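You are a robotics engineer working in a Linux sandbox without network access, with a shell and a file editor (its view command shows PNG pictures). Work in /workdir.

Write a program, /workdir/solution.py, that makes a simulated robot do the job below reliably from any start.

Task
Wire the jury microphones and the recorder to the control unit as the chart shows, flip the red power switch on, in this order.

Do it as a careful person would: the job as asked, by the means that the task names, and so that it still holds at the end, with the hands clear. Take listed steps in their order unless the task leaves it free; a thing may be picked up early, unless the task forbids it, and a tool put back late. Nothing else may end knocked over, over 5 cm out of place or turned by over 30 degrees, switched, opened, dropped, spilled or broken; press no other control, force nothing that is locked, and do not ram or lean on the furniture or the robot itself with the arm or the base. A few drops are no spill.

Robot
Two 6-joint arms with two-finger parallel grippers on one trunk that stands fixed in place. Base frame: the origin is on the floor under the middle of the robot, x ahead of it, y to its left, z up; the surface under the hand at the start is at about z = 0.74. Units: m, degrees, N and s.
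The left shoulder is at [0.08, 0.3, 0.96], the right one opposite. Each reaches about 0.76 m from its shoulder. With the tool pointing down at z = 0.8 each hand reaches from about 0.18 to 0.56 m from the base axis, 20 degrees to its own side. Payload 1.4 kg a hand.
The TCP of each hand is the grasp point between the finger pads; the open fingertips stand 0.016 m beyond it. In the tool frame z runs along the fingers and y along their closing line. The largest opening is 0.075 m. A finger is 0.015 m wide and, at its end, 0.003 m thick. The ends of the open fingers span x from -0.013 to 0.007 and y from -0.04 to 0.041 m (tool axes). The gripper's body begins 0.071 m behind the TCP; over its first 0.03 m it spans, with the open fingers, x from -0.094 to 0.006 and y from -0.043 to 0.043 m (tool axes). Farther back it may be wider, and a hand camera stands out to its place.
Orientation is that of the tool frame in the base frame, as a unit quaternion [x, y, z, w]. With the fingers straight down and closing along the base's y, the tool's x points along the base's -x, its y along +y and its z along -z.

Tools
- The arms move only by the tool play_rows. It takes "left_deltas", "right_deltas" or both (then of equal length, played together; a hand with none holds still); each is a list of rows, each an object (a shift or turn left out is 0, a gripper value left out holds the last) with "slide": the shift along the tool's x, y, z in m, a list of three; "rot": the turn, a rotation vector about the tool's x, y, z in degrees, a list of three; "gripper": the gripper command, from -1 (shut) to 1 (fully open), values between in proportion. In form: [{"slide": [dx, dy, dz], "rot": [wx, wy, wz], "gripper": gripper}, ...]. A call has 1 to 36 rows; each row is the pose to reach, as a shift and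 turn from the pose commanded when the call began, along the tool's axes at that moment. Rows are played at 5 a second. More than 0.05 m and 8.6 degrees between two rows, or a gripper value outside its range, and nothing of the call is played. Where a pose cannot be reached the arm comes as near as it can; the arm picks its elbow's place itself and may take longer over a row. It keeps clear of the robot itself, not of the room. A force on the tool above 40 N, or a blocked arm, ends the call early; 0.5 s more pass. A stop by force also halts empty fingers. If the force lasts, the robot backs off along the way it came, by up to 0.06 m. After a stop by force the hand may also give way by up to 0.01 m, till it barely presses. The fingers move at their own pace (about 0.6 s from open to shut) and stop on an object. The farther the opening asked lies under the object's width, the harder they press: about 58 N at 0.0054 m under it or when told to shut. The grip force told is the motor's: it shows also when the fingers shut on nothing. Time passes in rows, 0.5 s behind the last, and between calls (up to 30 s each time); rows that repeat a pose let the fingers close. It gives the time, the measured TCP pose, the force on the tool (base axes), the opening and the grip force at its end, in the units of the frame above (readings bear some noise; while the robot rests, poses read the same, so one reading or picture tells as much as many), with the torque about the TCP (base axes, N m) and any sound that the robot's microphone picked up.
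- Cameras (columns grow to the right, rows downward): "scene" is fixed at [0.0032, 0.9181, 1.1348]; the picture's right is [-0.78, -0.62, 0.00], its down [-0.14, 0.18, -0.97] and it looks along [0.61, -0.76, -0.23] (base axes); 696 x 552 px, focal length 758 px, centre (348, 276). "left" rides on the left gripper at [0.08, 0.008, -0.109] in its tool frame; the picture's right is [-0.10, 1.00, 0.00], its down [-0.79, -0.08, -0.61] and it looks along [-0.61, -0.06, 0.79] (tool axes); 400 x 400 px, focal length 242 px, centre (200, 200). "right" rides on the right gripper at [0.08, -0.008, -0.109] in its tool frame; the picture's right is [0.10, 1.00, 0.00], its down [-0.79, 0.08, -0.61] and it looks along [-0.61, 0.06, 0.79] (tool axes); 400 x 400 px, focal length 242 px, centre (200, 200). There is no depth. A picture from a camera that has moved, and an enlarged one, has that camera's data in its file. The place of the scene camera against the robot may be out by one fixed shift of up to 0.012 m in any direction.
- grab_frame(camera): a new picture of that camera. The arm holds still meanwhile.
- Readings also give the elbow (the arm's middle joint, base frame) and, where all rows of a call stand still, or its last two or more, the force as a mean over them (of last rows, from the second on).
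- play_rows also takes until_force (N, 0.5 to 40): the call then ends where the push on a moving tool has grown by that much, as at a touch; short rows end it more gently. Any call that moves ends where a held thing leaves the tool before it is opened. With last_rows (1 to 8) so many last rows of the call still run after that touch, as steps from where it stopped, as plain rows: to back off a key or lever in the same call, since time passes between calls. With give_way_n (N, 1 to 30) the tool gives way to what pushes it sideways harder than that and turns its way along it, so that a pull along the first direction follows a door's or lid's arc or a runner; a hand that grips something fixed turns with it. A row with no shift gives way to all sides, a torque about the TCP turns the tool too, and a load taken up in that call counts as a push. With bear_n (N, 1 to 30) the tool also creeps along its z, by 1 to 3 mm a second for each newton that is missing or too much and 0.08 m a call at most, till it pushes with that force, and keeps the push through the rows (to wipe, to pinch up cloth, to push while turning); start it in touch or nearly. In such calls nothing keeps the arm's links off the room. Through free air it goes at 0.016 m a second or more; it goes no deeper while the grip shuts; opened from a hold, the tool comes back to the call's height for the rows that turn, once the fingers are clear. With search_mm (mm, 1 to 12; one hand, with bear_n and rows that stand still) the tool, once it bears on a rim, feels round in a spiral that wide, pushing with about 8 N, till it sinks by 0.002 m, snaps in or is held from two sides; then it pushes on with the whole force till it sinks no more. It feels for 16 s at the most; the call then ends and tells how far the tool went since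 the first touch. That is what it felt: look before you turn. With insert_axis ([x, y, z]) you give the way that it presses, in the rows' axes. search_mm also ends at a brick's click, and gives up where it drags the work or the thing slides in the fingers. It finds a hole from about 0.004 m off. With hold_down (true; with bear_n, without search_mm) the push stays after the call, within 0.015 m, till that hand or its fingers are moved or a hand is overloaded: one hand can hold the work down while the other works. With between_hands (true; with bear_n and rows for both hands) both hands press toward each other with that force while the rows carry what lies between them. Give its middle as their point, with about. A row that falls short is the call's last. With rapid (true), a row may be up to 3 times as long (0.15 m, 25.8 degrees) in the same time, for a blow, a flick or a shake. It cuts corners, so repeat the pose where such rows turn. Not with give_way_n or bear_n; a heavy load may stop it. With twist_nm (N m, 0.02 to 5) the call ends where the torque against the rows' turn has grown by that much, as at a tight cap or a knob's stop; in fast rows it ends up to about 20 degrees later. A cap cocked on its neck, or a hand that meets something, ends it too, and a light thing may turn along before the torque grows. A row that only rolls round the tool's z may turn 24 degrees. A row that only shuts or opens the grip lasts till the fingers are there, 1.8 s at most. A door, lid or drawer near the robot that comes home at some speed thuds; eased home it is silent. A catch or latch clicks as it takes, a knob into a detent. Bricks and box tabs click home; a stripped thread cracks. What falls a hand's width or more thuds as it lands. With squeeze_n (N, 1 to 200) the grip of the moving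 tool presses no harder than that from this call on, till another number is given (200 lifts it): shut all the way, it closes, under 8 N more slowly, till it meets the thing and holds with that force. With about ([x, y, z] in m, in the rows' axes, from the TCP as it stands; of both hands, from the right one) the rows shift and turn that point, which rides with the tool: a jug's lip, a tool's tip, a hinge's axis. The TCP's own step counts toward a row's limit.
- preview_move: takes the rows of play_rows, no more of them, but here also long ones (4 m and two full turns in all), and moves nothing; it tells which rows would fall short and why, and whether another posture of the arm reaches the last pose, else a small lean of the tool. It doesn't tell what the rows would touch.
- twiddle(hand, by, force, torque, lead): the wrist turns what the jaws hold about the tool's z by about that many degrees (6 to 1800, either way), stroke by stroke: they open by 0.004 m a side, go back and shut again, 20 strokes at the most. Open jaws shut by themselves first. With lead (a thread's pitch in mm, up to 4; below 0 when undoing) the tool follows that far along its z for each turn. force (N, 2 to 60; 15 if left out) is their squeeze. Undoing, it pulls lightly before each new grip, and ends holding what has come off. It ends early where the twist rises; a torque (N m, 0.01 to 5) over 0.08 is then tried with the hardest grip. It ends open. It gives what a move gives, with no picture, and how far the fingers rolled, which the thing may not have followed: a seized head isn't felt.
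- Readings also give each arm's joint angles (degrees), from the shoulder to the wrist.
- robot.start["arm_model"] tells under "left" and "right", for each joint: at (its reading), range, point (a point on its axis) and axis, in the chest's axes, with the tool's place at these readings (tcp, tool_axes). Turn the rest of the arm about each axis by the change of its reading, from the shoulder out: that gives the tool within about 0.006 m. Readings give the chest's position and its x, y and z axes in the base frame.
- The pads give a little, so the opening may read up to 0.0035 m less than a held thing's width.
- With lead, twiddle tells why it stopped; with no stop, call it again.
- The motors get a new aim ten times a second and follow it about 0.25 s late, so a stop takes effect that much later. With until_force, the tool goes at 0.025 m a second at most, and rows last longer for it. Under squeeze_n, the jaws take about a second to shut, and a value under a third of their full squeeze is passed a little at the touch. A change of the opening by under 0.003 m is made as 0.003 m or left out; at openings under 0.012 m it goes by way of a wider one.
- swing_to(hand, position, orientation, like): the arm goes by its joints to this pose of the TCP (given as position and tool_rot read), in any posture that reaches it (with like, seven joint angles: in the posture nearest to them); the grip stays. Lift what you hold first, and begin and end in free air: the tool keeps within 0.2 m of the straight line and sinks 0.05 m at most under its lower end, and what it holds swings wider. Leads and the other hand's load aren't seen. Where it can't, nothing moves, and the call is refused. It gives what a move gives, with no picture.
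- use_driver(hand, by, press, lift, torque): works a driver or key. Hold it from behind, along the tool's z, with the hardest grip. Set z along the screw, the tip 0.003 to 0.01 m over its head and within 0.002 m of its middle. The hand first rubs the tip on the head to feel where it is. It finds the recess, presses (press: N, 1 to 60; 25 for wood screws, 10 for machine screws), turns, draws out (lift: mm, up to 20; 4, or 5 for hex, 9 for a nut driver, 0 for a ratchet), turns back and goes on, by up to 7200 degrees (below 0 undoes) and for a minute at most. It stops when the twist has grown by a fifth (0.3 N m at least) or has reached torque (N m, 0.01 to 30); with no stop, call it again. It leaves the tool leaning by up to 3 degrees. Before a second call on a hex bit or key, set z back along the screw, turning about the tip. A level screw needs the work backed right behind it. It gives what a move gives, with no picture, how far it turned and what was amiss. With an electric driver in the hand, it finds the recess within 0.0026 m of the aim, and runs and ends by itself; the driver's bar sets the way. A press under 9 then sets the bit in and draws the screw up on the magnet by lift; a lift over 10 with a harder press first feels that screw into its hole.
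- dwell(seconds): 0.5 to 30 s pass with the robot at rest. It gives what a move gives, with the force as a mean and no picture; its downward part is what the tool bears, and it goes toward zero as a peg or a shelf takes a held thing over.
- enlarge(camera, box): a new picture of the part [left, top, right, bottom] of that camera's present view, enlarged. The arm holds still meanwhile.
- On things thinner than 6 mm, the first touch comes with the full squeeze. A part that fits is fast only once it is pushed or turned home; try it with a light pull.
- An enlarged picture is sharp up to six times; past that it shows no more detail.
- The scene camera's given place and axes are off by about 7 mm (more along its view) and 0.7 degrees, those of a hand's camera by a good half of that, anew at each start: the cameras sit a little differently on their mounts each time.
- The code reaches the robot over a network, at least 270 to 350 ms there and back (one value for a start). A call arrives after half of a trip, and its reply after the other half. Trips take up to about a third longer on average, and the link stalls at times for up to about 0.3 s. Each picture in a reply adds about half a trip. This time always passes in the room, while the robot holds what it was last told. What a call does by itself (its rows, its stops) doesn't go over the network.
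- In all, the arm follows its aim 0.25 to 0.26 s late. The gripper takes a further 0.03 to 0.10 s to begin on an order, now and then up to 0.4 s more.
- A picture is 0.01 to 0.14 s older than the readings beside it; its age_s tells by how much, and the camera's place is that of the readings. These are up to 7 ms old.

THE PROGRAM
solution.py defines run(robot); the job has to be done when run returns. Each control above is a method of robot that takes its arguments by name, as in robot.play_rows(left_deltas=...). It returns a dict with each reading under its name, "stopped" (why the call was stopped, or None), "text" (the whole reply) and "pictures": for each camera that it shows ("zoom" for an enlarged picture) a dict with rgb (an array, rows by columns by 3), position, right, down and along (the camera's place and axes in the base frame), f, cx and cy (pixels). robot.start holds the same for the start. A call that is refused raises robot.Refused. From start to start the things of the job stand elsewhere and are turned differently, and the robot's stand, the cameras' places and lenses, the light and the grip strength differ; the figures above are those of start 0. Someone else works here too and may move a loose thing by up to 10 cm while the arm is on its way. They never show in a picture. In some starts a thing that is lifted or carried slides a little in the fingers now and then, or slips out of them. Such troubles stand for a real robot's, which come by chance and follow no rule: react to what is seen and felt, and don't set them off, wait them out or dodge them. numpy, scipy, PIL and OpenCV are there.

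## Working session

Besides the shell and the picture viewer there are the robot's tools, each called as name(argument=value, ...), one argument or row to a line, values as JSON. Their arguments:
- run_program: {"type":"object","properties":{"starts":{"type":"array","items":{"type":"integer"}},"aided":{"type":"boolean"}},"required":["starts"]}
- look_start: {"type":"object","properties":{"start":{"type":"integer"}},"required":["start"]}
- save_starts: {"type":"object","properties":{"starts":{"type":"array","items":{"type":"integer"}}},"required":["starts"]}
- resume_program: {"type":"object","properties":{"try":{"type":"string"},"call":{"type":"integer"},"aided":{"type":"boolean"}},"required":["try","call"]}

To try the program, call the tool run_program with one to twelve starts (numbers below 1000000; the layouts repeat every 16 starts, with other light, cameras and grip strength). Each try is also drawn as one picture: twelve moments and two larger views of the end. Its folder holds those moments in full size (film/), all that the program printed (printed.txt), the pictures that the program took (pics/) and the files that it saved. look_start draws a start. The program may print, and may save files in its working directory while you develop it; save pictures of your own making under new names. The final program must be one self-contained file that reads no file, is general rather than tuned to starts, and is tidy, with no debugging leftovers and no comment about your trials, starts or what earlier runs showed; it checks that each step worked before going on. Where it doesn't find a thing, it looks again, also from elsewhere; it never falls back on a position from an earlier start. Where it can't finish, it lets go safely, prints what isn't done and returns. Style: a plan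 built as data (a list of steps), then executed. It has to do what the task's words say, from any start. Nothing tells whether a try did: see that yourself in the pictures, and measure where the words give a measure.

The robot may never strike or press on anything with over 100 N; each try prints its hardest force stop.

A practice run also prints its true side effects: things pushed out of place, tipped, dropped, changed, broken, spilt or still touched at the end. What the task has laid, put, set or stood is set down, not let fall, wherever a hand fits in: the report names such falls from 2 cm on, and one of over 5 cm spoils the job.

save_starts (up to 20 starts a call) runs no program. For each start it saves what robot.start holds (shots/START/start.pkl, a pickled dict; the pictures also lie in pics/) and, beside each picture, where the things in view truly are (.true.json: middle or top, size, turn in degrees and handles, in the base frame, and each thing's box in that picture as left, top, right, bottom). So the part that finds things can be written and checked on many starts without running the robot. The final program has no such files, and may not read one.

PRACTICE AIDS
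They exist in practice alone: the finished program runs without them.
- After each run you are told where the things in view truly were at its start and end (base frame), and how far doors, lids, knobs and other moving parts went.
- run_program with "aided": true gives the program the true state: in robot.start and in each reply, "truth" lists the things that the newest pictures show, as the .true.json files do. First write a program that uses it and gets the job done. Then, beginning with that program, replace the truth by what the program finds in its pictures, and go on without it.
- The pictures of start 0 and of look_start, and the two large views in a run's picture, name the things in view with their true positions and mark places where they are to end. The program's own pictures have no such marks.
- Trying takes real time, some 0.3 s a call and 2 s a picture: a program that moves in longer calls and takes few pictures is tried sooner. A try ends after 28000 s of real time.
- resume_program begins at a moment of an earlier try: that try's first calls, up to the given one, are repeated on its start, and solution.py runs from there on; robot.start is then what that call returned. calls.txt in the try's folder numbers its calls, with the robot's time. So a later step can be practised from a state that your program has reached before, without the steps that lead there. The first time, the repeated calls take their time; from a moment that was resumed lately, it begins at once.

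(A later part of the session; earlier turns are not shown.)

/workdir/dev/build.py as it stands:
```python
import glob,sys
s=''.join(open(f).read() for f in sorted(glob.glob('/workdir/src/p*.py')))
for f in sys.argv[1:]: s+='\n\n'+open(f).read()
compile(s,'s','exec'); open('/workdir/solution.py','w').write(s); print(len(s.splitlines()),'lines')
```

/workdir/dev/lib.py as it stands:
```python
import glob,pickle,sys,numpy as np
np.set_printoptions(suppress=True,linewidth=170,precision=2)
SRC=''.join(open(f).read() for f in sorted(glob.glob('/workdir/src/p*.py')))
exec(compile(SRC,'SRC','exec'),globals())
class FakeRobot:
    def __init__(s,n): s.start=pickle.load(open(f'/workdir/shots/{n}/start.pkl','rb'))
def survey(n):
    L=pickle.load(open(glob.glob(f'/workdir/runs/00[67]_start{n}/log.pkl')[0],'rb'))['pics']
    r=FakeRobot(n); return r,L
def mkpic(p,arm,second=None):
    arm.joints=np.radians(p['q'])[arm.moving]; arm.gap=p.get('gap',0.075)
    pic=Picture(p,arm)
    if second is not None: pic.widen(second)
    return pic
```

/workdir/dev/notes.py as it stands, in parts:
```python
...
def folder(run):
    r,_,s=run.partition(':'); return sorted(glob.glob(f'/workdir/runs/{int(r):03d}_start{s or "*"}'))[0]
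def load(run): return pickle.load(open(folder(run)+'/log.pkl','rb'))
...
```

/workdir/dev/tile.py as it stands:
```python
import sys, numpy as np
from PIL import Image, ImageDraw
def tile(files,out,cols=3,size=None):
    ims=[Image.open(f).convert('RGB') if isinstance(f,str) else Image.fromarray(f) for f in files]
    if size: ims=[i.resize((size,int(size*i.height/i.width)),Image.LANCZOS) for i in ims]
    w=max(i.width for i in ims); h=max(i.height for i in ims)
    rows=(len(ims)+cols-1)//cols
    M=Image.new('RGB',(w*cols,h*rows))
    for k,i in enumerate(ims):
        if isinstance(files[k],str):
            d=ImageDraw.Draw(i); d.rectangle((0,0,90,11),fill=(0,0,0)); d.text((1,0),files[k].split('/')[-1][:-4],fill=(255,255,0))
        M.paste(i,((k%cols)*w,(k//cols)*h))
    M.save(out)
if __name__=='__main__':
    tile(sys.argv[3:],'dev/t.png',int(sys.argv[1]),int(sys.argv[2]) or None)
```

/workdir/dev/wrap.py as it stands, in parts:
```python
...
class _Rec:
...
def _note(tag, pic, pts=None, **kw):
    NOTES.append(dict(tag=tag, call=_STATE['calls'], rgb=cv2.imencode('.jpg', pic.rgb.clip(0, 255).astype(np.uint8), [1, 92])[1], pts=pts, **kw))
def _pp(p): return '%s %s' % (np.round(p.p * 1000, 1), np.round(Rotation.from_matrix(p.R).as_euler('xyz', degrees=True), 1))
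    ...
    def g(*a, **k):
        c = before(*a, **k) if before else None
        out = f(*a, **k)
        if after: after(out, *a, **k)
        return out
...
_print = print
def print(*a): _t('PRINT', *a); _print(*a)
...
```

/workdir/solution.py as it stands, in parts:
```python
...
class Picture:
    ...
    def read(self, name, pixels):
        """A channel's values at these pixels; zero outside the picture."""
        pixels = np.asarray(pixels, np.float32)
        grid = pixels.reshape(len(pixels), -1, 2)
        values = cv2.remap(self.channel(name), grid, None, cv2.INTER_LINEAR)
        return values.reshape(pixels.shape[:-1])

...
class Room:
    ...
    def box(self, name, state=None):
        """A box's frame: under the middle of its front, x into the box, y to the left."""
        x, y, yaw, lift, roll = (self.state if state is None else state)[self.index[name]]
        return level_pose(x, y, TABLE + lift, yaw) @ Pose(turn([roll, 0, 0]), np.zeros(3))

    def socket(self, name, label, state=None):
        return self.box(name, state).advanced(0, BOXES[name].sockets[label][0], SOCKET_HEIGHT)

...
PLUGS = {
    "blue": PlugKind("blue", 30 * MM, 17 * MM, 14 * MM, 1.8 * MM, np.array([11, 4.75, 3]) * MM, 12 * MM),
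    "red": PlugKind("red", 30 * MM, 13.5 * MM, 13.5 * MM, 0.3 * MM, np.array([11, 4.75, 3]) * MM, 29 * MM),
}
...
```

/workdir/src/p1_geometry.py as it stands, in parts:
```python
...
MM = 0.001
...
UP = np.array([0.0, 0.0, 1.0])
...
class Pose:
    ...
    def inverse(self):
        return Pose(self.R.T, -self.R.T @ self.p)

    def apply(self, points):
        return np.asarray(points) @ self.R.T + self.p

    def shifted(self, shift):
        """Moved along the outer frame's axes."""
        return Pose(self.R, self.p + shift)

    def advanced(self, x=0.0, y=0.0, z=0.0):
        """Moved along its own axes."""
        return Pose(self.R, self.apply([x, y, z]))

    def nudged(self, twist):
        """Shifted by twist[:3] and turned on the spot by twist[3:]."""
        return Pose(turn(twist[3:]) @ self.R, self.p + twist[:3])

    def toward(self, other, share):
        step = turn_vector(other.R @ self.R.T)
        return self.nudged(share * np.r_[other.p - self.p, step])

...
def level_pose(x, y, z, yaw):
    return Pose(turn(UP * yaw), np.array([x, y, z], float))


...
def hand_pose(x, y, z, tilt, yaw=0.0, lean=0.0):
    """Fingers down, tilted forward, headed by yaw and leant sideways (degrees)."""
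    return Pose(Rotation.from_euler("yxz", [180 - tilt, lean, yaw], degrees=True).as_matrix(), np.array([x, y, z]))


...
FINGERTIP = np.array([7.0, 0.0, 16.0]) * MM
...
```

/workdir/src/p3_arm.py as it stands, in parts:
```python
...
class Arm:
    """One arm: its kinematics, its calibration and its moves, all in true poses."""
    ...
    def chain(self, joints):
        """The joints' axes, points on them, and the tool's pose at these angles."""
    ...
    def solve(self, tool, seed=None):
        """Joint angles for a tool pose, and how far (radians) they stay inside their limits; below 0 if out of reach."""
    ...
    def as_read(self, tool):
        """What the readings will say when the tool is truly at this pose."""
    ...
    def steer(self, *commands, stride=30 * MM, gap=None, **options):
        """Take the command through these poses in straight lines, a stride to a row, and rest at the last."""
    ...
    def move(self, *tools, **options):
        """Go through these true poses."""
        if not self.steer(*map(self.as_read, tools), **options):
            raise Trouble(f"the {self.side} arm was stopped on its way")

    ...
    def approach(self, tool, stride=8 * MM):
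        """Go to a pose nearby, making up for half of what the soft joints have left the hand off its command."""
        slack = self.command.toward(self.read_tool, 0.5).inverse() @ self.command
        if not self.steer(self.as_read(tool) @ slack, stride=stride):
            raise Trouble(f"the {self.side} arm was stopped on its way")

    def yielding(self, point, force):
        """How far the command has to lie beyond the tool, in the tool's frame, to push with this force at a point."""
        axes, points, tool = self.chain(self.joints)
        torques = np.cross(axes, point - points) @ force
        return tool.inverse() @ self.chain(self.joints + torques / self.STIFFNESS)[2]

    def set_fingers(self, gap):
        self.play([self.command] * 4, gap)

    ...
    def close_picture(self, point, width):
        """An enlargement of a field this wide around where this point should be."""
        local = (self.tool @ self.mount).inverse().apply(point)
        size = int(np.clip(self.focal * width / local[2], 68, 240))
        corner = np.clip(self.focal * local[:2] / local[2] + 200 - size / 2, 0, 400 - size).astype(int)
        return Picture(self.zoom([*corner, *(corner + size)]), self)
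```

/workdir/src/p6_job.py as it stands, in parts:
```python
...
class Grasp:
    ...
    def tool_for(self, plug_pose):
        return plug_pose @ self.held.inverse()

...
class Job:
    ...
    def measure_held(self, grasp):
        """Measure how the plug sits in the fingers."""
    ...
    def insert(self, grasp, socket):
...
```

```bash
cd /workdir && sed -n 136,420p runs/010_start0/trace.txt | grep -v "measure_plug\|grasp" | awk '{ if ($3=="f" && $4+0<4) next; print }' | cut -c1-150 | head -130
```

```text
[199 331s]    measure_held 0.97 [414.8  14.1 748.9] [ 0.1 -2.3 97.5] d [-3.1  0.2  1.6] [ 0.4 -2.3 -0.1] gap 16.2
[199 331s] set_down [('microphone 1', 'OUT')]
[210 355s] pairs [['360,-138/102 1.00', '413,-127/102 1.00'], ['409,33/51 1.00', '528,-108/-2 1.00']]
[210 355s] plug_in [('microphone 1', 'OUT')]
[218 372s]    measure_held 0.97 [416.6  46.4 749.9] [ 1.7 -0.5 49.2] d [-0.4 -0.1 -0.8] [ 1.6 -0.5 -0.2] gap 16.5
[218 372s] carry [('microphone 1', 'OUT')]
[220 376s]    measure_held 0.93 [486.6  48.5 788.5] [-1.1 -0.8 -3.1] d [-0.5  0.1  0.2] [-0.4  0.1  0.3] gap 16.2
[221 376s]    observe ['m1OUT'] surprise 0 {'m1': [533.0, 43.2, -4.1, -0.2, -0.1]}
[221 376s] insert [('microphone 1', 'OUT')]
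[222 379s] push []
[233 394s]       f 6.0 [-2.9  2.2  1.5] [ 0.6  0.7 -1. ] [-6.5 -2.1  7. ]
[234 395s]       f 8.2 [ 7.6 -0.5  3.1] [-0.  -1.5 -0.8] [-12.4   1.3  -0.8]
[235 396s]       f 6.6 [ 7.8 -0.5  1.9] [ 0.6  0.7 -0.5] [-15.2   3.4   3. ]
[236 398s]       f 9.1 [ 9.1 -0.5  2.3] [ 0.5  0.8 -0.3] [-10.3  -2.2   6. ]
[237 399s]       f 11.2 [11.8 -1.1  2.9] [0.2 0.5 0.5] [-19.2   2.5   3. ]
[238 400s]       f 11.5 [12.3 -1.3  3.1] [0.4 0.8 0.8] [-20.6   2.8   3.2]
[239 402s]       f 13.9 [13.3 -0.9  3.7] [0.5 0.9 0.9] [-14.4  -3.3   4.8]
[240 403s]       f 16.2 [14.  -0.6  4.2] [0.4 0.8 1. ] [-13.9  -3.7   3.9]
[241 405s]       f 18.5 [15.  -0.4  4.6] [0.4 0.8 1.1] [-25.    2.2   3.2]
[242 407s]    !! ['stopped in row 3 (left hand): the arm was blocked; the commanded pose is now the measured one']
[242 407s]       f 20.8 [ 6.8 -2.5  2.1] [-0.1  2.8  0.6] [ 1.4 -4.6  0.1]
[243 408s]       f 20.8 [ 6.6 -2.5  1.4] [0.3 2.6 0.5] [ 1.5 -3.5  4.9]
[244 408s]    measure_held 0.93 [536.9   8.  767.6] [-0.4  1.9 -3.3] d [-0.3  0.1  0.3] [-0.6 -0.7  0.2] gap 16.2
[245 410s] push []
[250 417s]       f 4.0 [-8.1  3.4  2.9] [0.7 0.4 0.4] [ 0.7 -1.5  0.2]
[251 418s]       f 4.8 [-7.9  4.1  2.6] [1.  0.6 0.3] [-6.3  4.8 -2.2]
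[252 420s]       f 5.8 [-7.5  4.2  2.8] [1.1 0.6 0.4] [-8.9  3.8 -2.6]
[253 421s]       f 6.7 [-10.2   1.9   2.6] [0.9 0.8 0.1] [ 5.5 -2.6 -4.8]
[254 421s]    measure_held 0.93 [520.8  14.  768.4] [ 0.6  0.8 -3.9] d [ 0.1  0.  -0.1] [-0.3  0.   0.1] gap 15.9
[255 424s] push []
[288 467s]       f 4.8 [ 12.4 -11.2  -0.7] [-0.   0.4  1.9] [-19.1   5.1  18.9]
[289 468s]       f 7.0 [ 13.4 -10.6  -0.2] [0.1 0.7 1.9] [-28.2  12.   16.5]
[290 470s]       f 9.2 [14.3 -9.8  0. ] [0.1 0.7 2. ] [-31.7  12.5  16.8]
[291 471s]    !! ['stopped in row 1 (left hand): the arm was blocked; the commanded pose is now the measured one']
[291 471s]       f 11.5 [  7.7 -10.1   0.2] [0.2 2.2 1.8] [-0.7 -2.1  3.7]
[292 473s]       f 11.5 [ 11.7 -11.9  -1.6] [-0.3  1.3  1.7] [-20.5   9.8  18.8]
[293 473s]    measure_held 0.93 [541.4  -1.4 765.1] [-0.7 -1.2 -2.2] d [-0.   0.   0.9] [-0.3 -2.6  0.2] gap 16.2
[294 476s] push []
[297 480s]       f 4.6 [ 11.5 -13.4   8.4] [-1.2  0.1  1.5] [-12.2   8.4  -6.6]
[298 482s]       f 6.7 [ 13.2 -11.5  10.1] [-1.2  0.2  1.6] [-15.5   7.9  -7.8]
[299 484s]       f 8.8 [ 14.2 -10.7  11.4] [-1.4 -0.3  1.9] [-3.8 -1.7 -7.4]
[300 485s]       f 11.0 [ 14.9 -10.5  14.5] [-1.7 -0.6  2. ] [-2.2 -4.2 -4.4]
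[301 487s]       f 13.3 [ 16.2 -10.   16.7] [-1.8 -0.6  2.2] [-15.1   3.7  -7.8]
[302 488s]       f 15.5 [17.2 -9.7 18.8] [-2.  -0.9  2.4] [-16.7   3.2  -6.7]
[303 490s]       f 17.8 [18.2 -9.2 21.1] [-2.2 -1.1  2.4] [-5.1 -5.1 -6.6]
[304 491s]       f 20.0 [19.2 -8.6 23.2] [-2.3 -1.3  2.7] [-5.3 -6.3 -7.7]
[305 493s]    !! ['stopped in row 3 (left hand): the arm was blocked; the commanded pose is now the measured one']
[305 493s]       f 22.2 [-1.2 -1.  13.2] [-0.5  3.6  2.2] [-1.5 -1.2 -3.4]
[306 495s]       f 22.2 [-11.7   0.3  22.6] [0.  6.1 1.1] [ 8.8 -4.7 -8.3]
[307 495s]    measure_held 0.93 [519.   12.4 787.5] [ 0.3  8.8 -3.1] d [ 0.1 -0.  -0.8] [ 0.4  2.5 -0.1] gap 16.2
[307 495s] PRINT microphone 1 OUT to microphone 2 IN: the plug doesn't go in; trying again
[307 495s] let_go []
[317 515s] pairs [['361,-139/102 1.00', '414,-128/103 1.00'], ['430,80/-7 0.95', '528,-108/-2 1.00']]
[317 515s] plug_in [('microphone 1', 'OUT')]
[326 535s]    measure_held 0.54 [433.7  80.1 762.1] [-0.2  5.2 -7.2] d [ 1.  -0.1  1. ] [-0.3  5.3  0.1] gap 16.2
[326 535s] carry [('microphone 1', 'OUT')]
[328 539s]    measure_held 0.92 [454.9  62.2 775.5] [ 2.6  0.6 -5.3] d [-1.1  0.   3.1] [ 0.4 -5.5 -0.1] gap 16.2
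[329 539s]    observe [] surprise 0 {}
[331 543s]    measure_held 0.92 [458.   10.  783.2] [ 6.   4.3 -1.1] d [0.1 0.  0. ] [-0.3 -0.1  0.1] gap 16.2
[332 543s]    observe [] surprise 0 {}
[334 547s]    measure_held 0.88 [460.5  62.6 790. ] [ 0.1  7.3 -6.3] d [ 0.5 -0.  -0.8] [ 0.3  1.8 -0. ] gap 16.2
[335 547s]    observe [] surprise 0 {}
[335 547s] PRINT microphone 1 OUT to microphone 2 IN: the socket isn't where it was; trying again
[335 547s] let_go []
[336 551s]    !! ['stopped in row 11 (left hand): the force on the tool passed its limit at 49 N (the readings are from after the stop); the commanded
[345 566s] pairs [['413,-127/103 1.00', '360,-138/102 1.00'], ['431,67/-4 0.96', '528,-108/-2 1.00']]
[345 566s] plug_in [('microphone 1', 'OUT')]
[351 583s]    !! ['stopped in row 3 (left hand): the force on the tool passed its limit at 60 N (the readings are from after the stop); the commanded 
[351 583s] PRINT microphone 1 OUT to microphone 2 IN: the left arm was stopped on its way; trying again
[351 583s] let_go []
[358 594s] pairs [['413,-126/103 1.00', '360,-137/103 1.00'], ['431,67/-3 0.96', '528,-108/-2 1.00']]
[358 594s] plug_in [('microphone 1', 'OUT')]
[367 614s]    measure_held 0.00 [436.6  68.6 758.9] [-0.   0.1 -5.6] d [0. 0. 0.] [0. 0. 0.] gap 16.2
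[367 614s] PRINT microphone 1 OUT to microphone 2 IN: the plug isn't square in the fingers; trying again
[367 614s] let_go []
[377 633s] pairs [['360,-138/103 1.00', '413,-127/103 1.00'], ['402,1/2 0.93', '528,-108/-2 1.00']]
[377 633s] plug_in [('microphone 1', 'OUT')]
[386 654s]    measure_held 0.06 [405.4   4.7 760.1] [ 0.2 -0.8  0. ] d [-1.   0.  -0.8] [ 0.3 -0.7 -0.1] gap 15.9
[386 654s] PRINT microphone 1 OUT to microphone 2 IN: the plug isn't square in the fingers; trying again
[386 654s] let_go []
[396 674s] pairs [['360,-138/103 1.00', '414,-127/103 1.00'], ['377,13/-1 0.94', '528,-108/-2 1.00']]
[396 674s] plug_in [('microphone 1', 'OUT')]
[405 694s]    measure_held 0.95 [385.7   5.4 767.9] [-0.  -2.4  0. ] d [ 0.5 -0.   2.3] [-0.1 -2.5  0. ] gap 16.2
[405 694s] carry [('microphone 1', 'OUT')]
[407 698s]    measure_held 0.95 [452.1  45.2 777.3] [-1.2  5.  -6.6] d [ 0.1 -0.1  0.1] [ 0.4 -0.7 -0. ] gap 16.2
[408 698s]    observe [] surprise 0 {}
[410 702s]    measure_held 0.91 [461.1  -5.9 779.4] [ 1.7  4.3 -1.8] d [-0.   0.1 -0.4] [-0.6  1.1  0.2] gap 16.2
[411 702s]    observe [] surprise 0 {}
[413 706s]    measure_held 0.95 [453.5  47.5 790.6] [-3.1  6.9 -7.6] d [ 0.1 -0.  -0.3] [0.1 0.8 0. ] gap 15.9
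[414 706s]    observe [] surprise 0 {}
[414 706s] PRINT microphone 1 OUT to microphone 2 IN: the socket isn't where it was; trying again
[414 706s] let_go []
[415 710s]    !! ['stopped in row 12 (left hand): the force on the tool passed its limit at 48 N (the readings are from after the stop); the commanded
[424 726s] pairs [['413,-127/104 1.00', '360,-138/103 1.00'], ['441,116/-13 0.96', '528,-108/-2 1.00']]
[424 726s] plug_in [('microphone 1', 'OUT')]
[429 741s] PRINT microphone 1 OUT to microphone 2 IN: the plug has moved; trying again
[429 741s] let_go []
[436 752s] pairs [['360,-138/102 1.00', '413,-127/102 1.00'], ['441,116/-13 0.97', '528,-108/-2 1.00']]
[436 752s] plug_in [('microphone 1', 'OUT')]
[441 767s] PRINT microphone 1 OUT to microphone 2 IN: the plug has moved; trying again
[441 767s] let_go []
[448 778s] pairs [['360,-138/103 1.00', '413,-127/102 1.00'], ['440,116/-13 0.97', '528,-108/-2 1.00']]
[448 778s] plug_in [('microphone 1', 'OUT')]
[457 798s]    measure_held 0.55 [444.9 111.7 761.3] [  0.3   5.5 -13.1] d [ 2.9 -0.2  1.4] [0.2 5.2 0.1] gap 16.2
[457 798s] carry [('microphone 1', 'OUT')]
[459 802s]    measure_held 0.81 [457.3  63.7 775. ] [ 3.   0.5 -4.9] d [-0.3  0.   3. ] [ 0.2 -5.4 -0.1] gap 16.2
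[460 802s]    observe [] surprise 0 {}
[462 806s]    measure_held 0.82 [457.5   7.8 781.2] [ 5.3  3.5 -1.6] d [-0.   0.1  0.2] [-0.9 -0.9  0.2] gap 16.2
[463 806s]    observe [] surprise 0 {}
[465 810s]    measure_held 0.86 [459.   58.8 790.1] [ 0.2  6.9 -6.3] d [ 0.3 -0.1 -0.6] [ 0.4  1.6 -0.1] gap 15.9
[466 810s]    observe [] surprise 0 {}
[466 810s] PRINT microphone 1 OUT to microphone 2 IN: the socket isn't where it was; trying again
[466 810s] let_go []
[467 814s]    !! ['stopped in row 11 (left hand): the force on the tool passed its limit at 44 N (the readings are from after the stop); the commanded
[476 830s] pairs [['360,-138/102 1.00', '412,-130/104 1.00'], ['428,66/-4 0.97', '528,-108/-2 1.00']]
[476 830s] plug_in [('microphone 1', 'OUT')]
[480 845s]    !! ['stopped in row 7 (left hand): the force on the tool passed its limit at 40 N (the readings are from after the stop); the commanded 
[480 845s] PRINT microphone 1 OUT to microphone 2 IN: the left arm was stopped on its way; trying again
[480 845s] let_go []
[487 855s] pairs [['360,-138/103 1.00', '412,-129/104 1.00'], ['427,66/-5 0.97', '528,-108/-2 1.00']]
[487 855s] plug_in [('microphone 1', 'OUT')]
[496 876s]    measure_held 0.08 [431.7  66.4 759. ] [-0.   0.4 -6.1] d [-0.4 -0.  -0.7] [ 0.1  0.5 -0. ] gap 16.2
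[496 876s] PRINT microphone 1 OUT to microphone 2 IN: the plug isn't square in the fingers; trying again
[496 876s] let_go []
[506 895s] pairs [['360,-138/102 1.00', '412,-130/104 1.00'], ['397,14/-3 0.94', '528,-108/-2 1.00']]
[506 895s] plug_in [('microphone 1', 'OUT')]
[515 916s]    measure_held 0.83 [404.7   6.1 767.8] [-0.4 -1.6 -1.2] d [0.9 0.  1.7] [-0.5 -1.7  0.1] gap 16.2
[515 916s] carry [('microphone 1', 'OUT')]
[517 920s]    measure_held 0.83 [456.4  44.6 775.7] [-0.9  4.6 -6.5] d [ 0.2 -0.  -0. ] [ 0.5 -0.3 -0.1] gap 16.2
[518 920s]    observe [] surprise 0 {}
```

View /workdir/runs/010_start0/film.png

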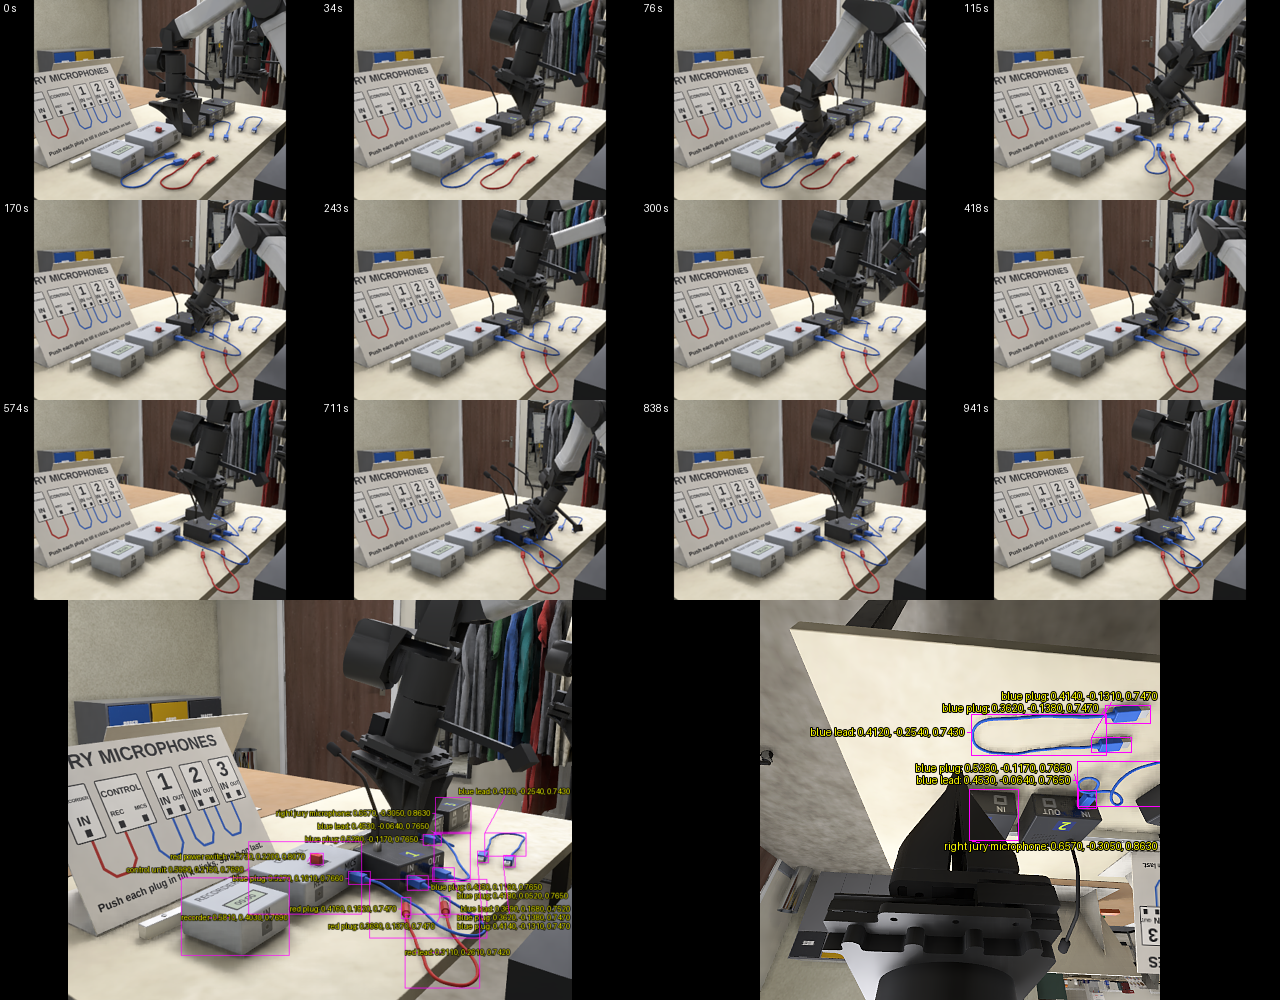

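```bash
cd /workdir && export OMP_NUM_THREADS=1 OPENBLAS_NUM_THREADS=1 && grep -c snap runs/010_start*/trace.txt; python - <<'E'
import sys; sys.path.insert(0,'dev')
from lib import *
import json
T=json.load(open('shots/0/pics/000_scene.true.json')); 
L=T if isinstance(T,list) else T.get('things',T)
for t in L[:3]: print(t)
print({t['name'] for t in L})
A=Arm(FakeRobot(0),'left')
print(np.degrees(A.limits))
for tilt in (30,40,45,50,55,60):
    tool=hand_pose(0.51,0.15,0.775,tilt); q,m=A.solve(tool); ax,pt,_=A.chain(q); p=tool.apply(FINGERTIP)
    print(tilt,np.degrees(q),'Fx lever',np.cross(ax,p-pt)@[1,0,0],'down',np.cross(ax,p-pt)@[0,0,-1])
for s in range(16):
    seen={}
    for c in ('scene','left','right'):
        T=json.load(open(f'shots/{s}/pics/000_{c}.true.json')); L=T if isinstance(T,list) else T.get('things',T)
        for t in L:
            if 'plug' not in t['name'] and 'lead' not in t['name'] and 'switch' not in t['name']:
                k=[k for k in t if k in('middle','top','pos','position')][0]
                seen[t['name']]=(t[k],t.get('turn'))
    print(s,' | '.join('%s %.0f,%.0f/%s'%(n[:3],v[0][0]*1e3,v[0][1]*1e3,v[1]) for n,v in sorted(seen.items(),key=lambda kv:-kv[1][0][1])))
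E
```

```text
runs/010_start0/trace.txt:3
runs/010_start11/trace.txt:1
runs/010_start7/trace.txt:0
{'name': 'blue lead', 'centre': [0.485, 0.389, 0.743], 'corners': [[0.506, 0.463, 0.742], [0.459, 0.462, 0.742], [0.453, 0.303, 0.747], [0.503, 0.283, 0.747]], 'top_z': 0.748, 'box': [239, 432, 381, 520]}
{'name': 'blue plug', 'centre': [0.444, 0.28, 0.747], 'size': [0.017, 0.014, 0.053], 'yaw': 158.0, 'tilt': 90, 'foot_top_z': [0.74, 0.754], 'box': [379, 437, 423, 459]}
{'name': 'blue plug', 'centre': [0.494, 0.26, 0.747], 'size': [0.017, 0.014, 0.053], 'yaw': 158.0, 'tilt': 90, 'foot_top_z': [0.74, 0.754], 'box': [354, 419, 396, 440]}
{'blue plug', 'right jury microphone', 'control unit', 'blue lead', 'recorder', 'red power switch', 'red plug', 'red lead'}
[[-148.  173.]
 [ -88.  118.]
 [   2.  175.]
 [ -88.   88.]
 [   2.  178.]
 [-118.  118.]]
30 [20.31 41.42 99.42 10.6  99.99 17.74] Fx lever [-0.15 -0.19 -0.38 -0.23  0.06  0.  ] down [ 0.    0.46  0.28  0.08 -0.01 -0.  ]
40 [ 21.69  37.91 111.23  -7.22 103.73  16.91] Fx lever [-0.15 -0.19 -0.38 -0.21  0.05  0.  ] down [ 0.    0.46  0.3   0.12 -0.02 -0.  ]
45 [ 22.41  37.18 116.38 -16.45 105.63  16.21] Fx lever [-0.15 -0.19 -0.38 -0.2   0.05  0.  ] down [ 0.    0.46  0.3   0.14 -0.03 -0.  ]
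50 [ 23.13  37.21 121.   -25.96 107.5   15.31] Fx lever [-0.15 -0.18 -0.38 -0.19  0.04  0.  ] down [ 0.    0.46  0.3   0.15 -0.03 -0.  ]
55 [ 23.85  38.05 125.05 -35.79 109.33  14.18] Fx lever [-0.15 -0.18 -0.37 -0.17  0.04  0.  ] down [ 0.    0.46  0.3   0.17 -0.03 -0.  ]
60 [ 24.56  39.76 128.45 -45.94 111.08  12.81] Fx lever [-0.15 -0.18 -0.37 -0.16  0.03  0.  ] down [ 0.    0.46  0.29  0.18 -0.03 -0.  ]Traceback (most recent call last):
  File "<stdin>", line 19, in <module>
IndexError: list index out of range
```

```bash
cd /workdir && export OMP_NUM_THREADS=1 OPENBLAS_NUM_THREADS=1 && python - <<'E'
import json,numpy as np
for s in range(16):
    seen={}
    for c in ('scene','left','right'):
        T=json.load(open(f'shots/{s}/pics/000_{c}.true.json')); L=T if isinstance(T,list) else T.get('things',T)
        for t in L:
            if 'plug' not in t['name'] and 'lead' not in t['name'] and 'switch' not in t['name']: seen[t['name']]=t
    if s==0: print(seen['recorder'],seen['right jury microphone'])
    out=[]
    for n,t in sorted(seen.items(),key=lambda kv:-kv[1]['centre'][1]):
        yaw=np.radians((t.get('yaw',0)+45)%90-45); w={'rec':.11,'con':.18}.get(n[:3],.125); d=.06 if n[:3] in('rec','con') else .0085
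        back=t['centre'][0]+d*np.cos(yaw)+w/2*abs(np.sin(yaw))
        out.append('%s y%.0f %.0f° rear %.0f'%(n[:3],t['centre'][1]*1e3,np.degrees(yaw),back*1e3))
    print(s,' | '.join(out))
E
cat > dev/snap.py <<'E'
"""python dev/snap.py RUN:START CALL -> dev/state.py holding the Job as it stood after that call."""
import sys,pickle,base64,zlib,os,tempfile; sys.path.insert(0,'/workdir/dev')
from notes import folder,load
run,call=sys.argv[1],int(sys.argv[2]); D=load(run)
G={'__name__':'sol'}; exec(compile(open(folder(run)+'/solution.py').read(),'sol','exec'),G)
class Stop(BaseException): pass
class R:
    start=D['start']; n=0
    class Refused(Exception): pass
    def __getattr__(s,name):
        def f(**kw):
            if R.n>=call:
                fr=sys._getframe()
                while not isinstance(fr.f_locals.get('job'),G['Job']): fr=fr.f_back
                R.flat=flat(fr.f_locals['job']); raise Stop
            nm,k,out=D['log'][R.n]; R.n+=1; assert nm==name,(R.n,nm,name)
            if isinstance(out,Exception): raise R.Refused(str(out))
            return out
        return f
def flat(o):
    n=type(o).__name__
    if n=='PlugKind': return ('@kind',o.colour)
    if n=='Arm' and flat.deep: return ('@arm',o.side)
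    if n in('Job','Room','Pose','Grasp','Plug','Arm'):
        if n=='Job':
            flat.deep=False; arms={}
            for k,a in o.arms.items(): flat.deep=False; arms[k]=flat(a)
            flat.deep=True; return arms,{k:flat(v) for k,v in o.__dict__.items()}
        return ('@obj',n,{k:flat(v) for k,v in o.__dict__.items() if k not in('robot','debug')})
    if isinstance(o,dict): return ('@dict',[(flat(k),flat(v)) for k,v in o.items()])
    if isinstance(o,list): return [flat(v) for v in o]
    if isinstance(o,tuple): return ('@tuple',[flat(v) for v in o])
    if n=='Picture': return None
    return o
os.chdir(tempfile.mkdtemp())
try: G['run'](R())
except Stop: pass
blob=base64.b64encode(zlib.compress(pickle.dumps(R.flat))).decode()
open('/workdir/dev/state.py','w').write('''
import base64,zlib,pickle
def restore(robot):
    arms,fields=pickle.loads(zlib.decompress(base64.b64decode("%s")))
    made={}
    def un(o):
        if isinstance(o,list): return [un(v) for v in o]
        if not isinstance(o,tuple): return o
        if o[0]=='@kind': return PLUGS[o[1]]
        if o[0]=='@arm': return made[o[1]]
        if o[0]=='@dict': return {un(k):un(v) for k,v in o[1]}
        if o[0]=='@tuple': return tuple(un(v) for v in o[1])
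        x=object.__new__(globals()[o[1]]); x.__dict__.update({k:un(v) for k,v in o[2].items()}); return x
    for k,a in arms.items(): made[k]=un(a); made[k].robot=robot
    job=object.__new__(Job); job.__dict__.update({k:un(v) for k,v in fields.items()})
    return job
'''%blob)
print('ok',len(blob))
E
time python dev/snap.py 10:0 88
```

```text
{'name': 'recorder', 'centre': [0.581, 0.403, 0.769], 'size': [0.11, 0.12, 0.058], 'yaw': -85.0, 'tilt': 0, 'foot_top_z': [0.74, 0.798]} {'name': 'right jury microphone', 'centre': [0.657, -0.305, 0.863], 'size': [0.125, 0.223, 0.247], 'yaw': -90.0, 'tilt': 0, 'foot_top_z': [0.74, 0.987], 'box': [137, 210, 235, 299]}
0 rec y403 5° rear 646 | con y214 3° rear 661 | rig y-305 0° rear 666
1 rec y347 9° rear 611 | mid y-188 2° rear 612 | rig y-349 -3° rear 599
2 rec y337 -6° rear 648 | mid y-207 1° rear 662 | rig y-361 0° rear 646
3 rec y228 0° rear 660 | mid y-295 -1° rear 666 | rig y-439 0° rear 664
4 rec y390 0° rear 665 | con y218 3° rear 662 | rig y-301 4° rear 649
5 rec y274 -4° rear 596 | con y108 -1° rear 596 | lef y-85 0° rear 615 | mid y-243 0° rear 610 | rig y-399 -8° rear 615
6 rec y322 -5° rear 651 | mid y-186 1° rear 662 | rig y-351 -4° rear 664
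7 rec y287 -9° rear 605 | mid y-257 -1° rear 611 | rig y-420 0° rear 615
8 rec y406 17° rear 615 | con y215 -4° rear 609 | rig y-308 1° rear 593
9 rec y329 -7° rear 656 | mid y-201 -1° rear 648 | rig y-363 -7° rear 665
10 rec y184 0° rear 643 | lef y-185 0° rear 666 | mid y-352 -1° rear 647
11 rec y344 -3° rear 658 | mid y-188 2° rear 656 | rig y-336 1° rear 662
12 rec y336 15° rear 661 | mid y-195 0° rear 666 | rig y-362 -1° rear 661
13 rec y329 2° rear 654 | mid y-192 0° rear 648 | rig y-362 -7° rear 659
14 rec y326 5° rear 658 | mid y-195 0° rear 666 | rig y-355 0° rear 666
15 rec y322 2° rear 605 | mid y-195 0° rear 615 | rig y-355 0° rear 615
ok 26708
real	0m13.745s
user	0m13.576s
sys	0m0.172s
```

```bash
cd /workdir && cat > dev/exp3.py <<'E'
def truth_line(robot, arm, grasp, name):
    T = robot.grab_frame(camera=arm.side).get('truth') or []
    T = [t for c in T.values() for t in c] if isinstance(T, dict) else T
    p = min((t for t in T if 'plug' in t['name']), key=lambda t: np.linalg.norm(t['centre'] - grasp.plug.p), default=None)
    b = min((t for t in T if 'microphone' in t['name'] or 'control' in t['name'] or 'recorder' in t['name']), key=lambda t: abs(t['centre'][1] - name), default=None)
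    f = lambda t: t and '%s/%s/%s' % (np.round(np.array(t['centre']) * 1000), t.get('yaw'), t.get('tilt'))
    return '%s %s' % (f(p), f(b))
def push2(job, robot, grasp, socket, wiggle=0, top=20, down=0):
    arm, kind = grasp.arm, grasp.kind
    mouth = job.room.socket(*socket); by = job.room.box(socket[0]).p[1]
    arm.move(grasp.tool_for(mouth.advanced(-kind.tip - 16 * MM)), stride=10 * MM)
    force = 0.0; slack = arm.read_tool.inverse() @ arm.command; held = 0
    for k in range(45):
        plug = grasp.plug
        depth = kind.tip + mouth.inverse().apply(plug.p)[0] - 0.25 * MM * force
        inside = depth > 6 * MM
        if inside: aim = level_pose(*plug.p[:2], mouth.p[2] + 0.15 * MM * force, plug.yaw).advanced(x=2 * MM)
        else: aim = mouth.advanced(x=depth - kind.tip + 0.25 * MM * force + 4 * MM)
        load = arm.yielding(plug.p, force * (aim.R[:, 0] - down * UP))
        aims = [aim]
        if inside and force > 9 and wiggle: aims = [aim, aim.nudged(np.r_[0, 0, 0, UP * np.radians(wiggle)]), aim, aim.nudged(np.r_[0, 0, 0, -UP * np.radians(wiggle)]), aim]
        ran = arm.steer(*[arm.as_read(grasp.tool_for(a)) @ load @ slack for a in aims], stride=8 * MM)
        clicked = bool(re.search("snap|click", arm.heard))
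        if depth > 0 or clicked: _print('f %.1f' % force, _pp(mouth.inverse() @ grasp.plug), arm.force, truth_line(robot, arm, grasp, by), 'SNAP' * clicked, '' if ran else 'STOP')
        if clicked or not ran or held > 2: break
        lag = -aim.inverse().apply(grasp.plug.p)[0]
        if depth < -6 * MM: slack = slack.toward(arm.read_tool.inverse() @ arm.command, 0.5)
        elif inside: force = min(top, force + (1.5 if lag > -2 * MM else 0)); held += force >= top
        else: force = max(0.0, force + 0.25 * lag / MM)
    arm.steer(arm.read_tool @ slack, stride=10 * MM)
    _print('relaxed', _pp(mouth.inverse() @ grasp.plug), arm.force, truth_line(robot, arm, grasp, by))
    arm.set_fingers(kind.width + 10 * MM)
    _print('open', truth_line(robot, arm, grasp, by))
    _note('open', arm.close_picture(grasp.plug.p, 0.06))
def _run(robot):
    job = restore(robot)
    push2(job, robot, job.grasp, ('microphone 1', 'IN'), wiggle=4)
E
python dev/build.py dev/wrap.py dev/state.py dev/exp3.py
```

```text
1539 lines
```

resume_program(
  try="010_start0",
  call=88,
  aided=true,
)

```text
start 0: the program ran to its end; ended at 217 s after 53 calls; force stops 0; side effects: jury first is still touched; picture: runs/011_start0/film.png
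truly, at the start (base frame, m): blue lead middle [0.485, 0.389, 0.743]; blue plug middle [0.444, 0.28, 0.747], turned 158.0 degrees; blue plug middle [0.494, 0.26, 0.747], turned 158.0 degrees; blue lead middle [0.488, -0.098, 0.743]; blue plug middle [0.418, 0.005, 0.747], turned 22.0 degrees; blue plug middle [0.468, 0.025, 0.747], turned 22.0 degrees; blue lead middle [0.412, -0.253, 0.743]; blue plug middle [0.362, -0.138, 0.747], turned 11.0 degrees; blue plug middle [0.415, -0.128, 0.747], turned 11.0 degrees; red lead middle [0.395, 0.327, 0.743]; red plug middle [0.372, 0.198, 0.747], turned 177.0 degrees; red plug middle [0.426, 0.195, 0.747], turned 177.0 degrees; red power switch middle [0.571, 0.22, 0.807], slid to 0.0 (shut 0.0, open 0.014); right jury microphone middle [0.657, -0.305, 0.863], turned -90.0 degrees; recorder middle [0.581, 0.403, 0.769], turned -85.0 degrees; control unit middle [0.596, 0.214, 0.769], turned -87.0 degrees
truly, at the end (base frame, m): blue lead middle [0.407, 0.109, 0.755]; blue plug middle [0.529, 0.055, 0.766], turned -93.0 degrees; blue plug middle [0.527, 0.159, 0.766], turned -88.0 degrees; blue lead middle [0.488, -0.098, 0.743]; blue plug middle [0.418, 0.005, 0.747], turned 22.0 degrees; blue plug middle [0.468, 0.025, 0.747], turned 22.0 degrees; blue lead middle [0.412, -0.253, 0.743]; blue plug middle [0.362, -0.138, 0.747], turned 11.0 degrees; blue plug middle [0.415, -0.128, 0.747], turned 11.0 degrees; red lead middle [0.314, 0.257, 0.742]; red plug middle [0.365, 0.123, 0.747], turned -155.0 degrees; red plug middle [0.416, 0.183, 0.747], turned -149.0 degrees; red power switch middle [0.573, 0.219, 0.807], slid to 0.0 (shut 0.0, open 0.014); left jury microphone middle [0.656, 0.02, 0.863], turned -91.0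 degrees; control unit middle [0.599, 0.214, 0.769], turned -85.0 degrees; middle jury microphone middle [0.645, -0.147, 0.863], turned -92.0 degrees
truly, parts that move: red power switch slides from 0 (shut) to 14 (open) mm: 0 at the start, 0 to 0 on the way, 0 at the end
  0.4 -0.1] [-5.8  2.5  4.2] [507.  43. 766.]/-87.0/89 [643.  19. 863.]/-87.0/0  
f 0.6 [-7.2  1.4  0.7] [ 0.8  0.9 -0.2] [-3.4  0.3  7.3] [507.  43. 766.]/-87.0/88 [643.  19. 863.]/-87.0/0  
f 1.4 [-5.4  1.3  1.1] [ 0.8  0.6 -0.1] [-1.6 -1.1  4.5] [509.  43. 766.]/-87.0/88 [643.  19. 863.]/-87.0/0  
f 1.9 [-4.6  1.3  1.6] [ 0.4  0.6 -0.1] [ 0.8 -4.   4.4] [509.  43. 766.]/-87.0/88 [643.  19. 863.]/-87.0/0  
f 3.4 [-3.4  1.5  2. ] [ 0.5  0.4 -0.2] [-8.6  1.2  1.3] [510.  43. 766.]/-87.0/88 [643.  19. 863.]/-87.0/0  
f 4.9 [-1.7  2.   2.1] [ 0.4  0.2 -0.5] [-4.3 -3.3  4.1] [511.  43. 766.]/-88.0/89 [643.  19. 863.]/-87.0/0  
f 6.4 [-1.2  2.6  2.4] [ 0.4  0.4 -0.5] [-11.4   1.    2.7] [511.  43. 767.]/-88.0/88 [643.  19. 863.]/-87.0/0  
f 7.9 [4.4 7.6 3.1] [ 1.  -0.4 -0.3] [-4.7  0.5 -0.1] [516.  50. 766.]/-88.0/89 [646.  19. 863.]/-90.0/0  
f 7.9 [10.4 10.3  2.7] [ 0.5 -0.3 -0.7] [-10.2   4.5  -2. ] [522.  53. 766.]/-88.0/89 [651.  19. 863.]/-91.0/0  
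f 7.9 [14.9 11.9  2.8] [ 0.5 -0.1 -1.2] [-13.4   4.2  -1.9] [526.  54. 766.]/-89.0/89 [655.  19. 863.]/-92.0/0  
f 7.9 [15.6 12.4  2.8] [ 0.4  0.7 -1.4] [-12.5   0.1   0.9] [526.  54. 767.]/-89.0/88 [655.  19. 863.]/-92.0/0  
f 9.4 [17.3 11.8  2.7] [ 0.   0.8 -2.3] [-16.6   3.6   0.4] [528.  54. 767.]/-90.0/88 [655.  20. 863.]/-92.0/0  
f 10.9 [19.4 10.7  3.3] [ 0.1  0.1 -3.2] [-16.2   0.9   0.7] [529.  53. 767.]/-91.0/88 [656.  20. 863.]/-91.0/0  
f 12.4 [20.  10.3  4.5] [ 0.1  0.7 -3.8] [-22.6   3.5   3.8] [529.  52. 768.]/-91.0/87 [658.  20. 863.]/-90.0/1  
f 13.9 [20.5 10.2  4.8] [ 0.3  0.6 -3.9] [-24.4   4.2   2. ] [529.  52. 768.]/-91.0/87 [658.  20. 863.]/-90.0/0  
f 15.4 [21.2 10.4  4.2] [ 0.2  0.5 -4.1] [-24.7   4.4   3.7] [529.  53. 767.]/-91.0/87 [657.  20. 863.]/-90.0/0  
f 16.9 [21.4 10.5  5.2] [ 0.2  0.7 -4.1] [-31.6   8.4   3.2] [529.  52. 768.]/-92.0/87 [658.  20. 863.]/-90.0/1  
f 18.4 [22.1 10.7  5.9] [ 0.1  0.5 -4.4] [-19.4  -2.2   1.7] [529.  53. 768.]/-92.0/87 [658.  20. 863.]/-90.0/1  
f 19.9 [23.1 11.   7.2] [ 0.1  0.6 -4.3] [-29.5   3.2   1.1] [529.  52. 769.]/-92.0/86 [659.  20. 863.]/-90.0/1  
f 20.0 [23.2 11.1  7.1] [ 0.1  0.5 -4.4] [-32.8   3.8   2.9] [529.  52. 769.]/-92.0/86 [659.  20. 863.]/-90.0/1  
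f 20.0 [15.5  9.4  5.1] [-0.2  2.5 -4.9] [ 0.9 -3.2 -0.5] [529.  53. 770.]/-92.0/86 [659.  20. 863.]/-90.0/1  STOP
relaxed [16.4 10.9  4.6] [-0.1  3.  -4.7] [-10.1  -2.1   3.9] [529.  53. 771.]/-92.0/85 [660.  20. 863.]/-90.0/2
open [529.  55. 766.]/-93.0/89 [656.  20. 863.]/-91.0/0
```

```bash
cd /workdir && python dev/notes.py 11 1 600 open && python - <<'E'
import cv2,glob
a=cv2.imread('/workdir/dev/t.png'); f=sorted(glob.glob('/workdir/runs/011_start0/film/*'))
print(f[-3:])
E
```

```text
['/workdir/runs/011_start0/film/09_169s.png', '/workdir/runs/011_start0/film/10_189s.png', '/workdir/runs/011_start0/film/11_217s.png']
```

View /workdir/dev/t.png

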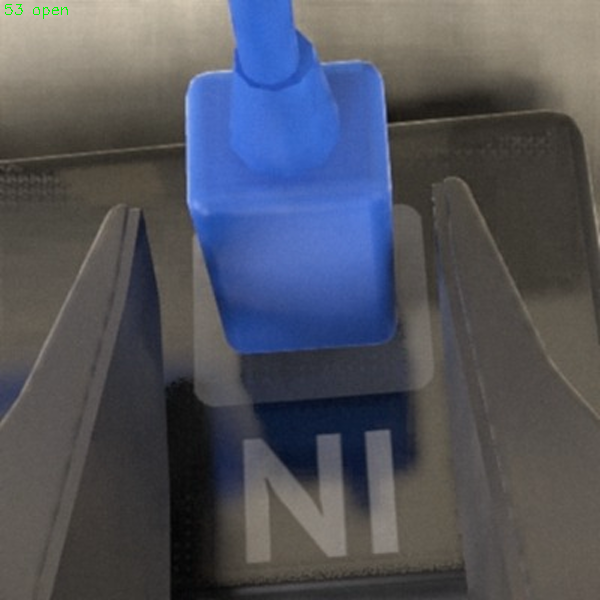

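```bash
cd /workdir && python - <<'E'
s=open('dev/exp3.py').read()
s=s.replace("wiggle=0, top=20, down=0):","wiggle=0, top=20, down=0, first=True):")
s=s.replace("    arm.move(grasp.tool_for(mouth.advanced(-kind.tip - 16 * MM)), stride=10 * MM)\n","    if first: arm.move(grasp.tool_for(mouth.advanced(-kind.tip - 16 * MM)), stride=10 * MM)\n")
s=s.replace("if depth > 0 or clicked:","if force > 3 or clicked:")
s=s[:s.index("def _run")]+'''def _run(robot):
    job = restore(robot); g = job.grasp; arm = g.arm
    push2(job, robot, g, ('microphone 1', 'IN'), top=4)
    plug = g.plug
    arm.approach(arm.tool.shifted(-8 * MM * plug.R[:, 0]))
    g.held = arm.tool.inverse() @ plug
    arm.set_fingers(0)
    job.measure_held(g)
    _print('grip', (g.held.inverse().apply(FINGERTIP) * 1000))
    push2(job, robot, g, ('microphone 1', 'IN'), first=False)
'''
open('dev/exp3.py','w').write(s)
E
python dev/build.py dev/wrap.py dev/state.py dev/exp3.py
```

```text
1546 lines
```

resume_program(
  try="010_start0",
  call=88,
  aided=true,
)

```text
start 0: the program ran to its end; ended at 223 s after 62 calls; force stops 0; side effects: jury first is still touched; picture: runs/012_start0/film.png
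truly, at the start (base frame, m): blue lead middle [0.485, 0.389, 0.743]; blue plug middle [0.444, 0.28, 0.747], turned 158.0 degrees; blue plug middle [0.494, 0.26, 0.747], turned 158.0 degrees; blue lead middle [0.488, -0.098, 0.743]; blue plug middle [0.418, 0.005, 0.747], turned 22.0 degrees; blue plug middle [0.468, 0.025, 0.747], turned 22.0 degrees; blue lead middle [0.412, -0.253, 0.743]; blue plug middle [0.362, -0.138, 0.747], turned 11.0 degrees; blue plug middle [0.415, -0.128, 0.747], turned 11.0 degrees; red lead middle [0.395, 0.327, 0.743]; red plug middle [0.372, 0.198, 0.747], turned 177.0 degrees; red plug middle [0.426, 0.195, 0.747], turned 177.0 degrees; red power switch middle [0.571, 0.22, 0.807], slid to 0.0 (shut 0.0, open 0.014); right jury microphone middle [0.657, -0.305, 0.863], turned -90.0 degrees; recorder middle [0.581, 0.403, 0.769], turned -85.0 degrees; control unit middle [0.596, 0.214, 0.769], turned -87.0 degrees
truly, at the end (base frame, m): blue lead middle [0.408, 0.109, 0.755]; blue plug middle [0.53, 0.055, 0.766], turned -92.0 degrees; blue plug middle [0.527, 0.159, 0.766], turned -88.0 degrees; blue lead middle [0.488, -0.098, 0.743]; blue plug middle [0.418, 0.005, 0.747], turned 22.0 degrees; blue plug middle [0.468, 0.025, 0.747], turned 22.0 degrees; blue lead middle [0.412, -0.253, 0.743]; blue plug middle [0.362, -0.138, 0.747], turned 11.0 degrees; blue plug middle [0.415, -0.128, 0.747], turned 11.0 degrees; red lead middle [0.314, 0.257, 0.742]; red plug middle [0.365, 0.123, 0.747], turned -155.0 degrees; red plug middle [0.416, 0.183, 0.747], turned -149.0 degrees; red power switch middle [0.573, 0.219, 0.807], slid to 0.0 (shut 0.0, open 0.014); left jury microphone middle [0.655, 0.02, 0.863], turned -92.0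 degrees; control unit middle [0.599, 0.214, 0.769], turned -85.0 degrees; middle jury microphone middle [0.645, -0.147, 0.863], turned -92.0 degrees
truly, parts that move: red power switch slides from 0 (shut) to 14 (open) mm: 0 at the start, 0 to 0 on the way, 0 at the end
f 3.6 [-2.9  1.9  1.7] [ 0.2  0.2 -1. ] [-8.8  2.   2.3] [510.  44. 766.]/-88.0/89 [643.  19. 863.]/-87.0/0  
f 4.0 [-2.8  1.7  1.9] [ 0.4  0.7 -1.1] [-2.7 -3.1  4. ] [510.  44. 767.]/-88.0/88 [643.  19. 863.]/-87.0/0  
f 4.0 [-2.5  2.1  1.9] [ 0.4  0.5 -1.5] [-3.2 -3.4  4. ] [510.  44. 766.]/-89.0/88 [643.  19. 863.]/-87.0/0  
f 4.0 [-2.4  2.3  2.2] [ 0.2  0.6 -1.6] [-5.2 -2.9  3.7] [510.  44. 766.]/-89.0/88 [643.  19. 863.]/-87.0/0  
relaxed [-3.7  1.5  1.6] [-0.1  1.2 -2.1] [-2.2 -1.   0.9] [510.  44. 767.]/-89.0/88 [643.  19. 863.]/-87.0/0
open [510.  45. 766.]/-90.0/88 [643.  19. 863.]/-87.0/0
grip [-25.3   0.1  -6.4]
f 4.5 [-0.9  3.6  2. ] [ 0.2  0.3 -1.9] [-12.7   5.6   0.1] [511.  45. 767.]/-90.0/88 [643.  19. 863.]/-87.0/0  
f 6.0 [0.4 3.9 2.8] [-0.1  0.3 -2. ] [-10.7   2.1  -1.1] [512.  46. 767.]/-90.0/88 [644.  19. 863.]/-87.0/0  
f 7.5 [6.7 9.8 3.8] [ 0.8 -0.8 -1.4] [-4.8  1.4 -2.8] [518.  53. 767.]/-89.0/89 [648.  19. 863.]/-91.0/0  
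f 7.5 [14.6 13.3  5.1] [ 0.5 -1.1 -1.4] [-10.9   4.6  -4.5] [525.  57. 768.]/-89.0/89 [655.  18. 864.]/-93.0/1  
f 7.5 [15.5 14.8  3.1] [ 0.3  0.5 -1.5] [-10.1   0.6  -2.4] [526.  57. 767.]/-89.0/87 [653.  19. 863.]/-93.0/0  
f 9.0 [16.2 15.1  3.4] [ 0.1  0.3 -1.5] [-9.9 -1.2  0. ] [526.  57. 767.]/-89.0/88 [653.  19. 863.]/-93.0/0  
f 10.5 [17.  15.6  3.7] [ 0.3  0.3 -1.8] [-16.    0.5  -2.9] [526.  57. 767.]/-90.0/87 [653.  19. 863.]/-93.0/0  
f 12.0 [18.  15.6  4. ] [ 0.1  0.3 -2.1] [-11.8  -3.2  -1.2] [526.  57. 767.]/-90.0/87 [653.  19. 863.]/-93.0/0  
f 13.5 [18.9 15.8  4.4] [ 0.2  0.3 -2.5] [-9.1 -5.3  0.9] [526.  57. 767.]/-90.0/87 [654.  19. 863.]/-93.0/0  
f 15.0 [19.7 16.1  4.7] [ 0.1  0.3 -2.7] [-18.4  -1.4  -2.3] [526.  57. 767.]/-91.0/87 [654.  19. 863.]/-93.0/0  
f 16.5 [20.2 16.1  5.1] [ 0.1  0.4 -2.8] [-20.5  -0.2  -3.3] [527.  57. 767.]/-91.0/87 [654.  19. 863.]/-93.0/0  
f 18.0 [21.  16.3  5.1] [ 0.2  0.3 -3. ] [-20.5  -1.4   0.1] [527.  58. 767.]/-91.0/87 [654.  19. 863.]/-93.0/0  
f 19.5 [21.5 16.4  5.3] [ 0.1  0.2 -3.2] [-25.4  -0.1  -2.5] [527.  58. 767.]/-91.0/87 [654.  19. 863.]/-93.0/0  
f 20.0 [25.2 14.7  7.2] [-0.3 -0.5 -3.3] [-26.5   3.4  -3.2] [531.  55. 769.]/-92.0/88 [657.  19. 863.]/-92.0/1 SNAP 
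relaxed [18.6 11.1  5.8] [-1.4  0.8 -4.2] [ 0.8 -2.  -3.6] [531.  55. 770.]/-91.0/88 [658.  20. 863.]/-92.0/2
open [530.  55. 766.]/-92.0/91 [655.  20. 863.]/-92.0/0
```

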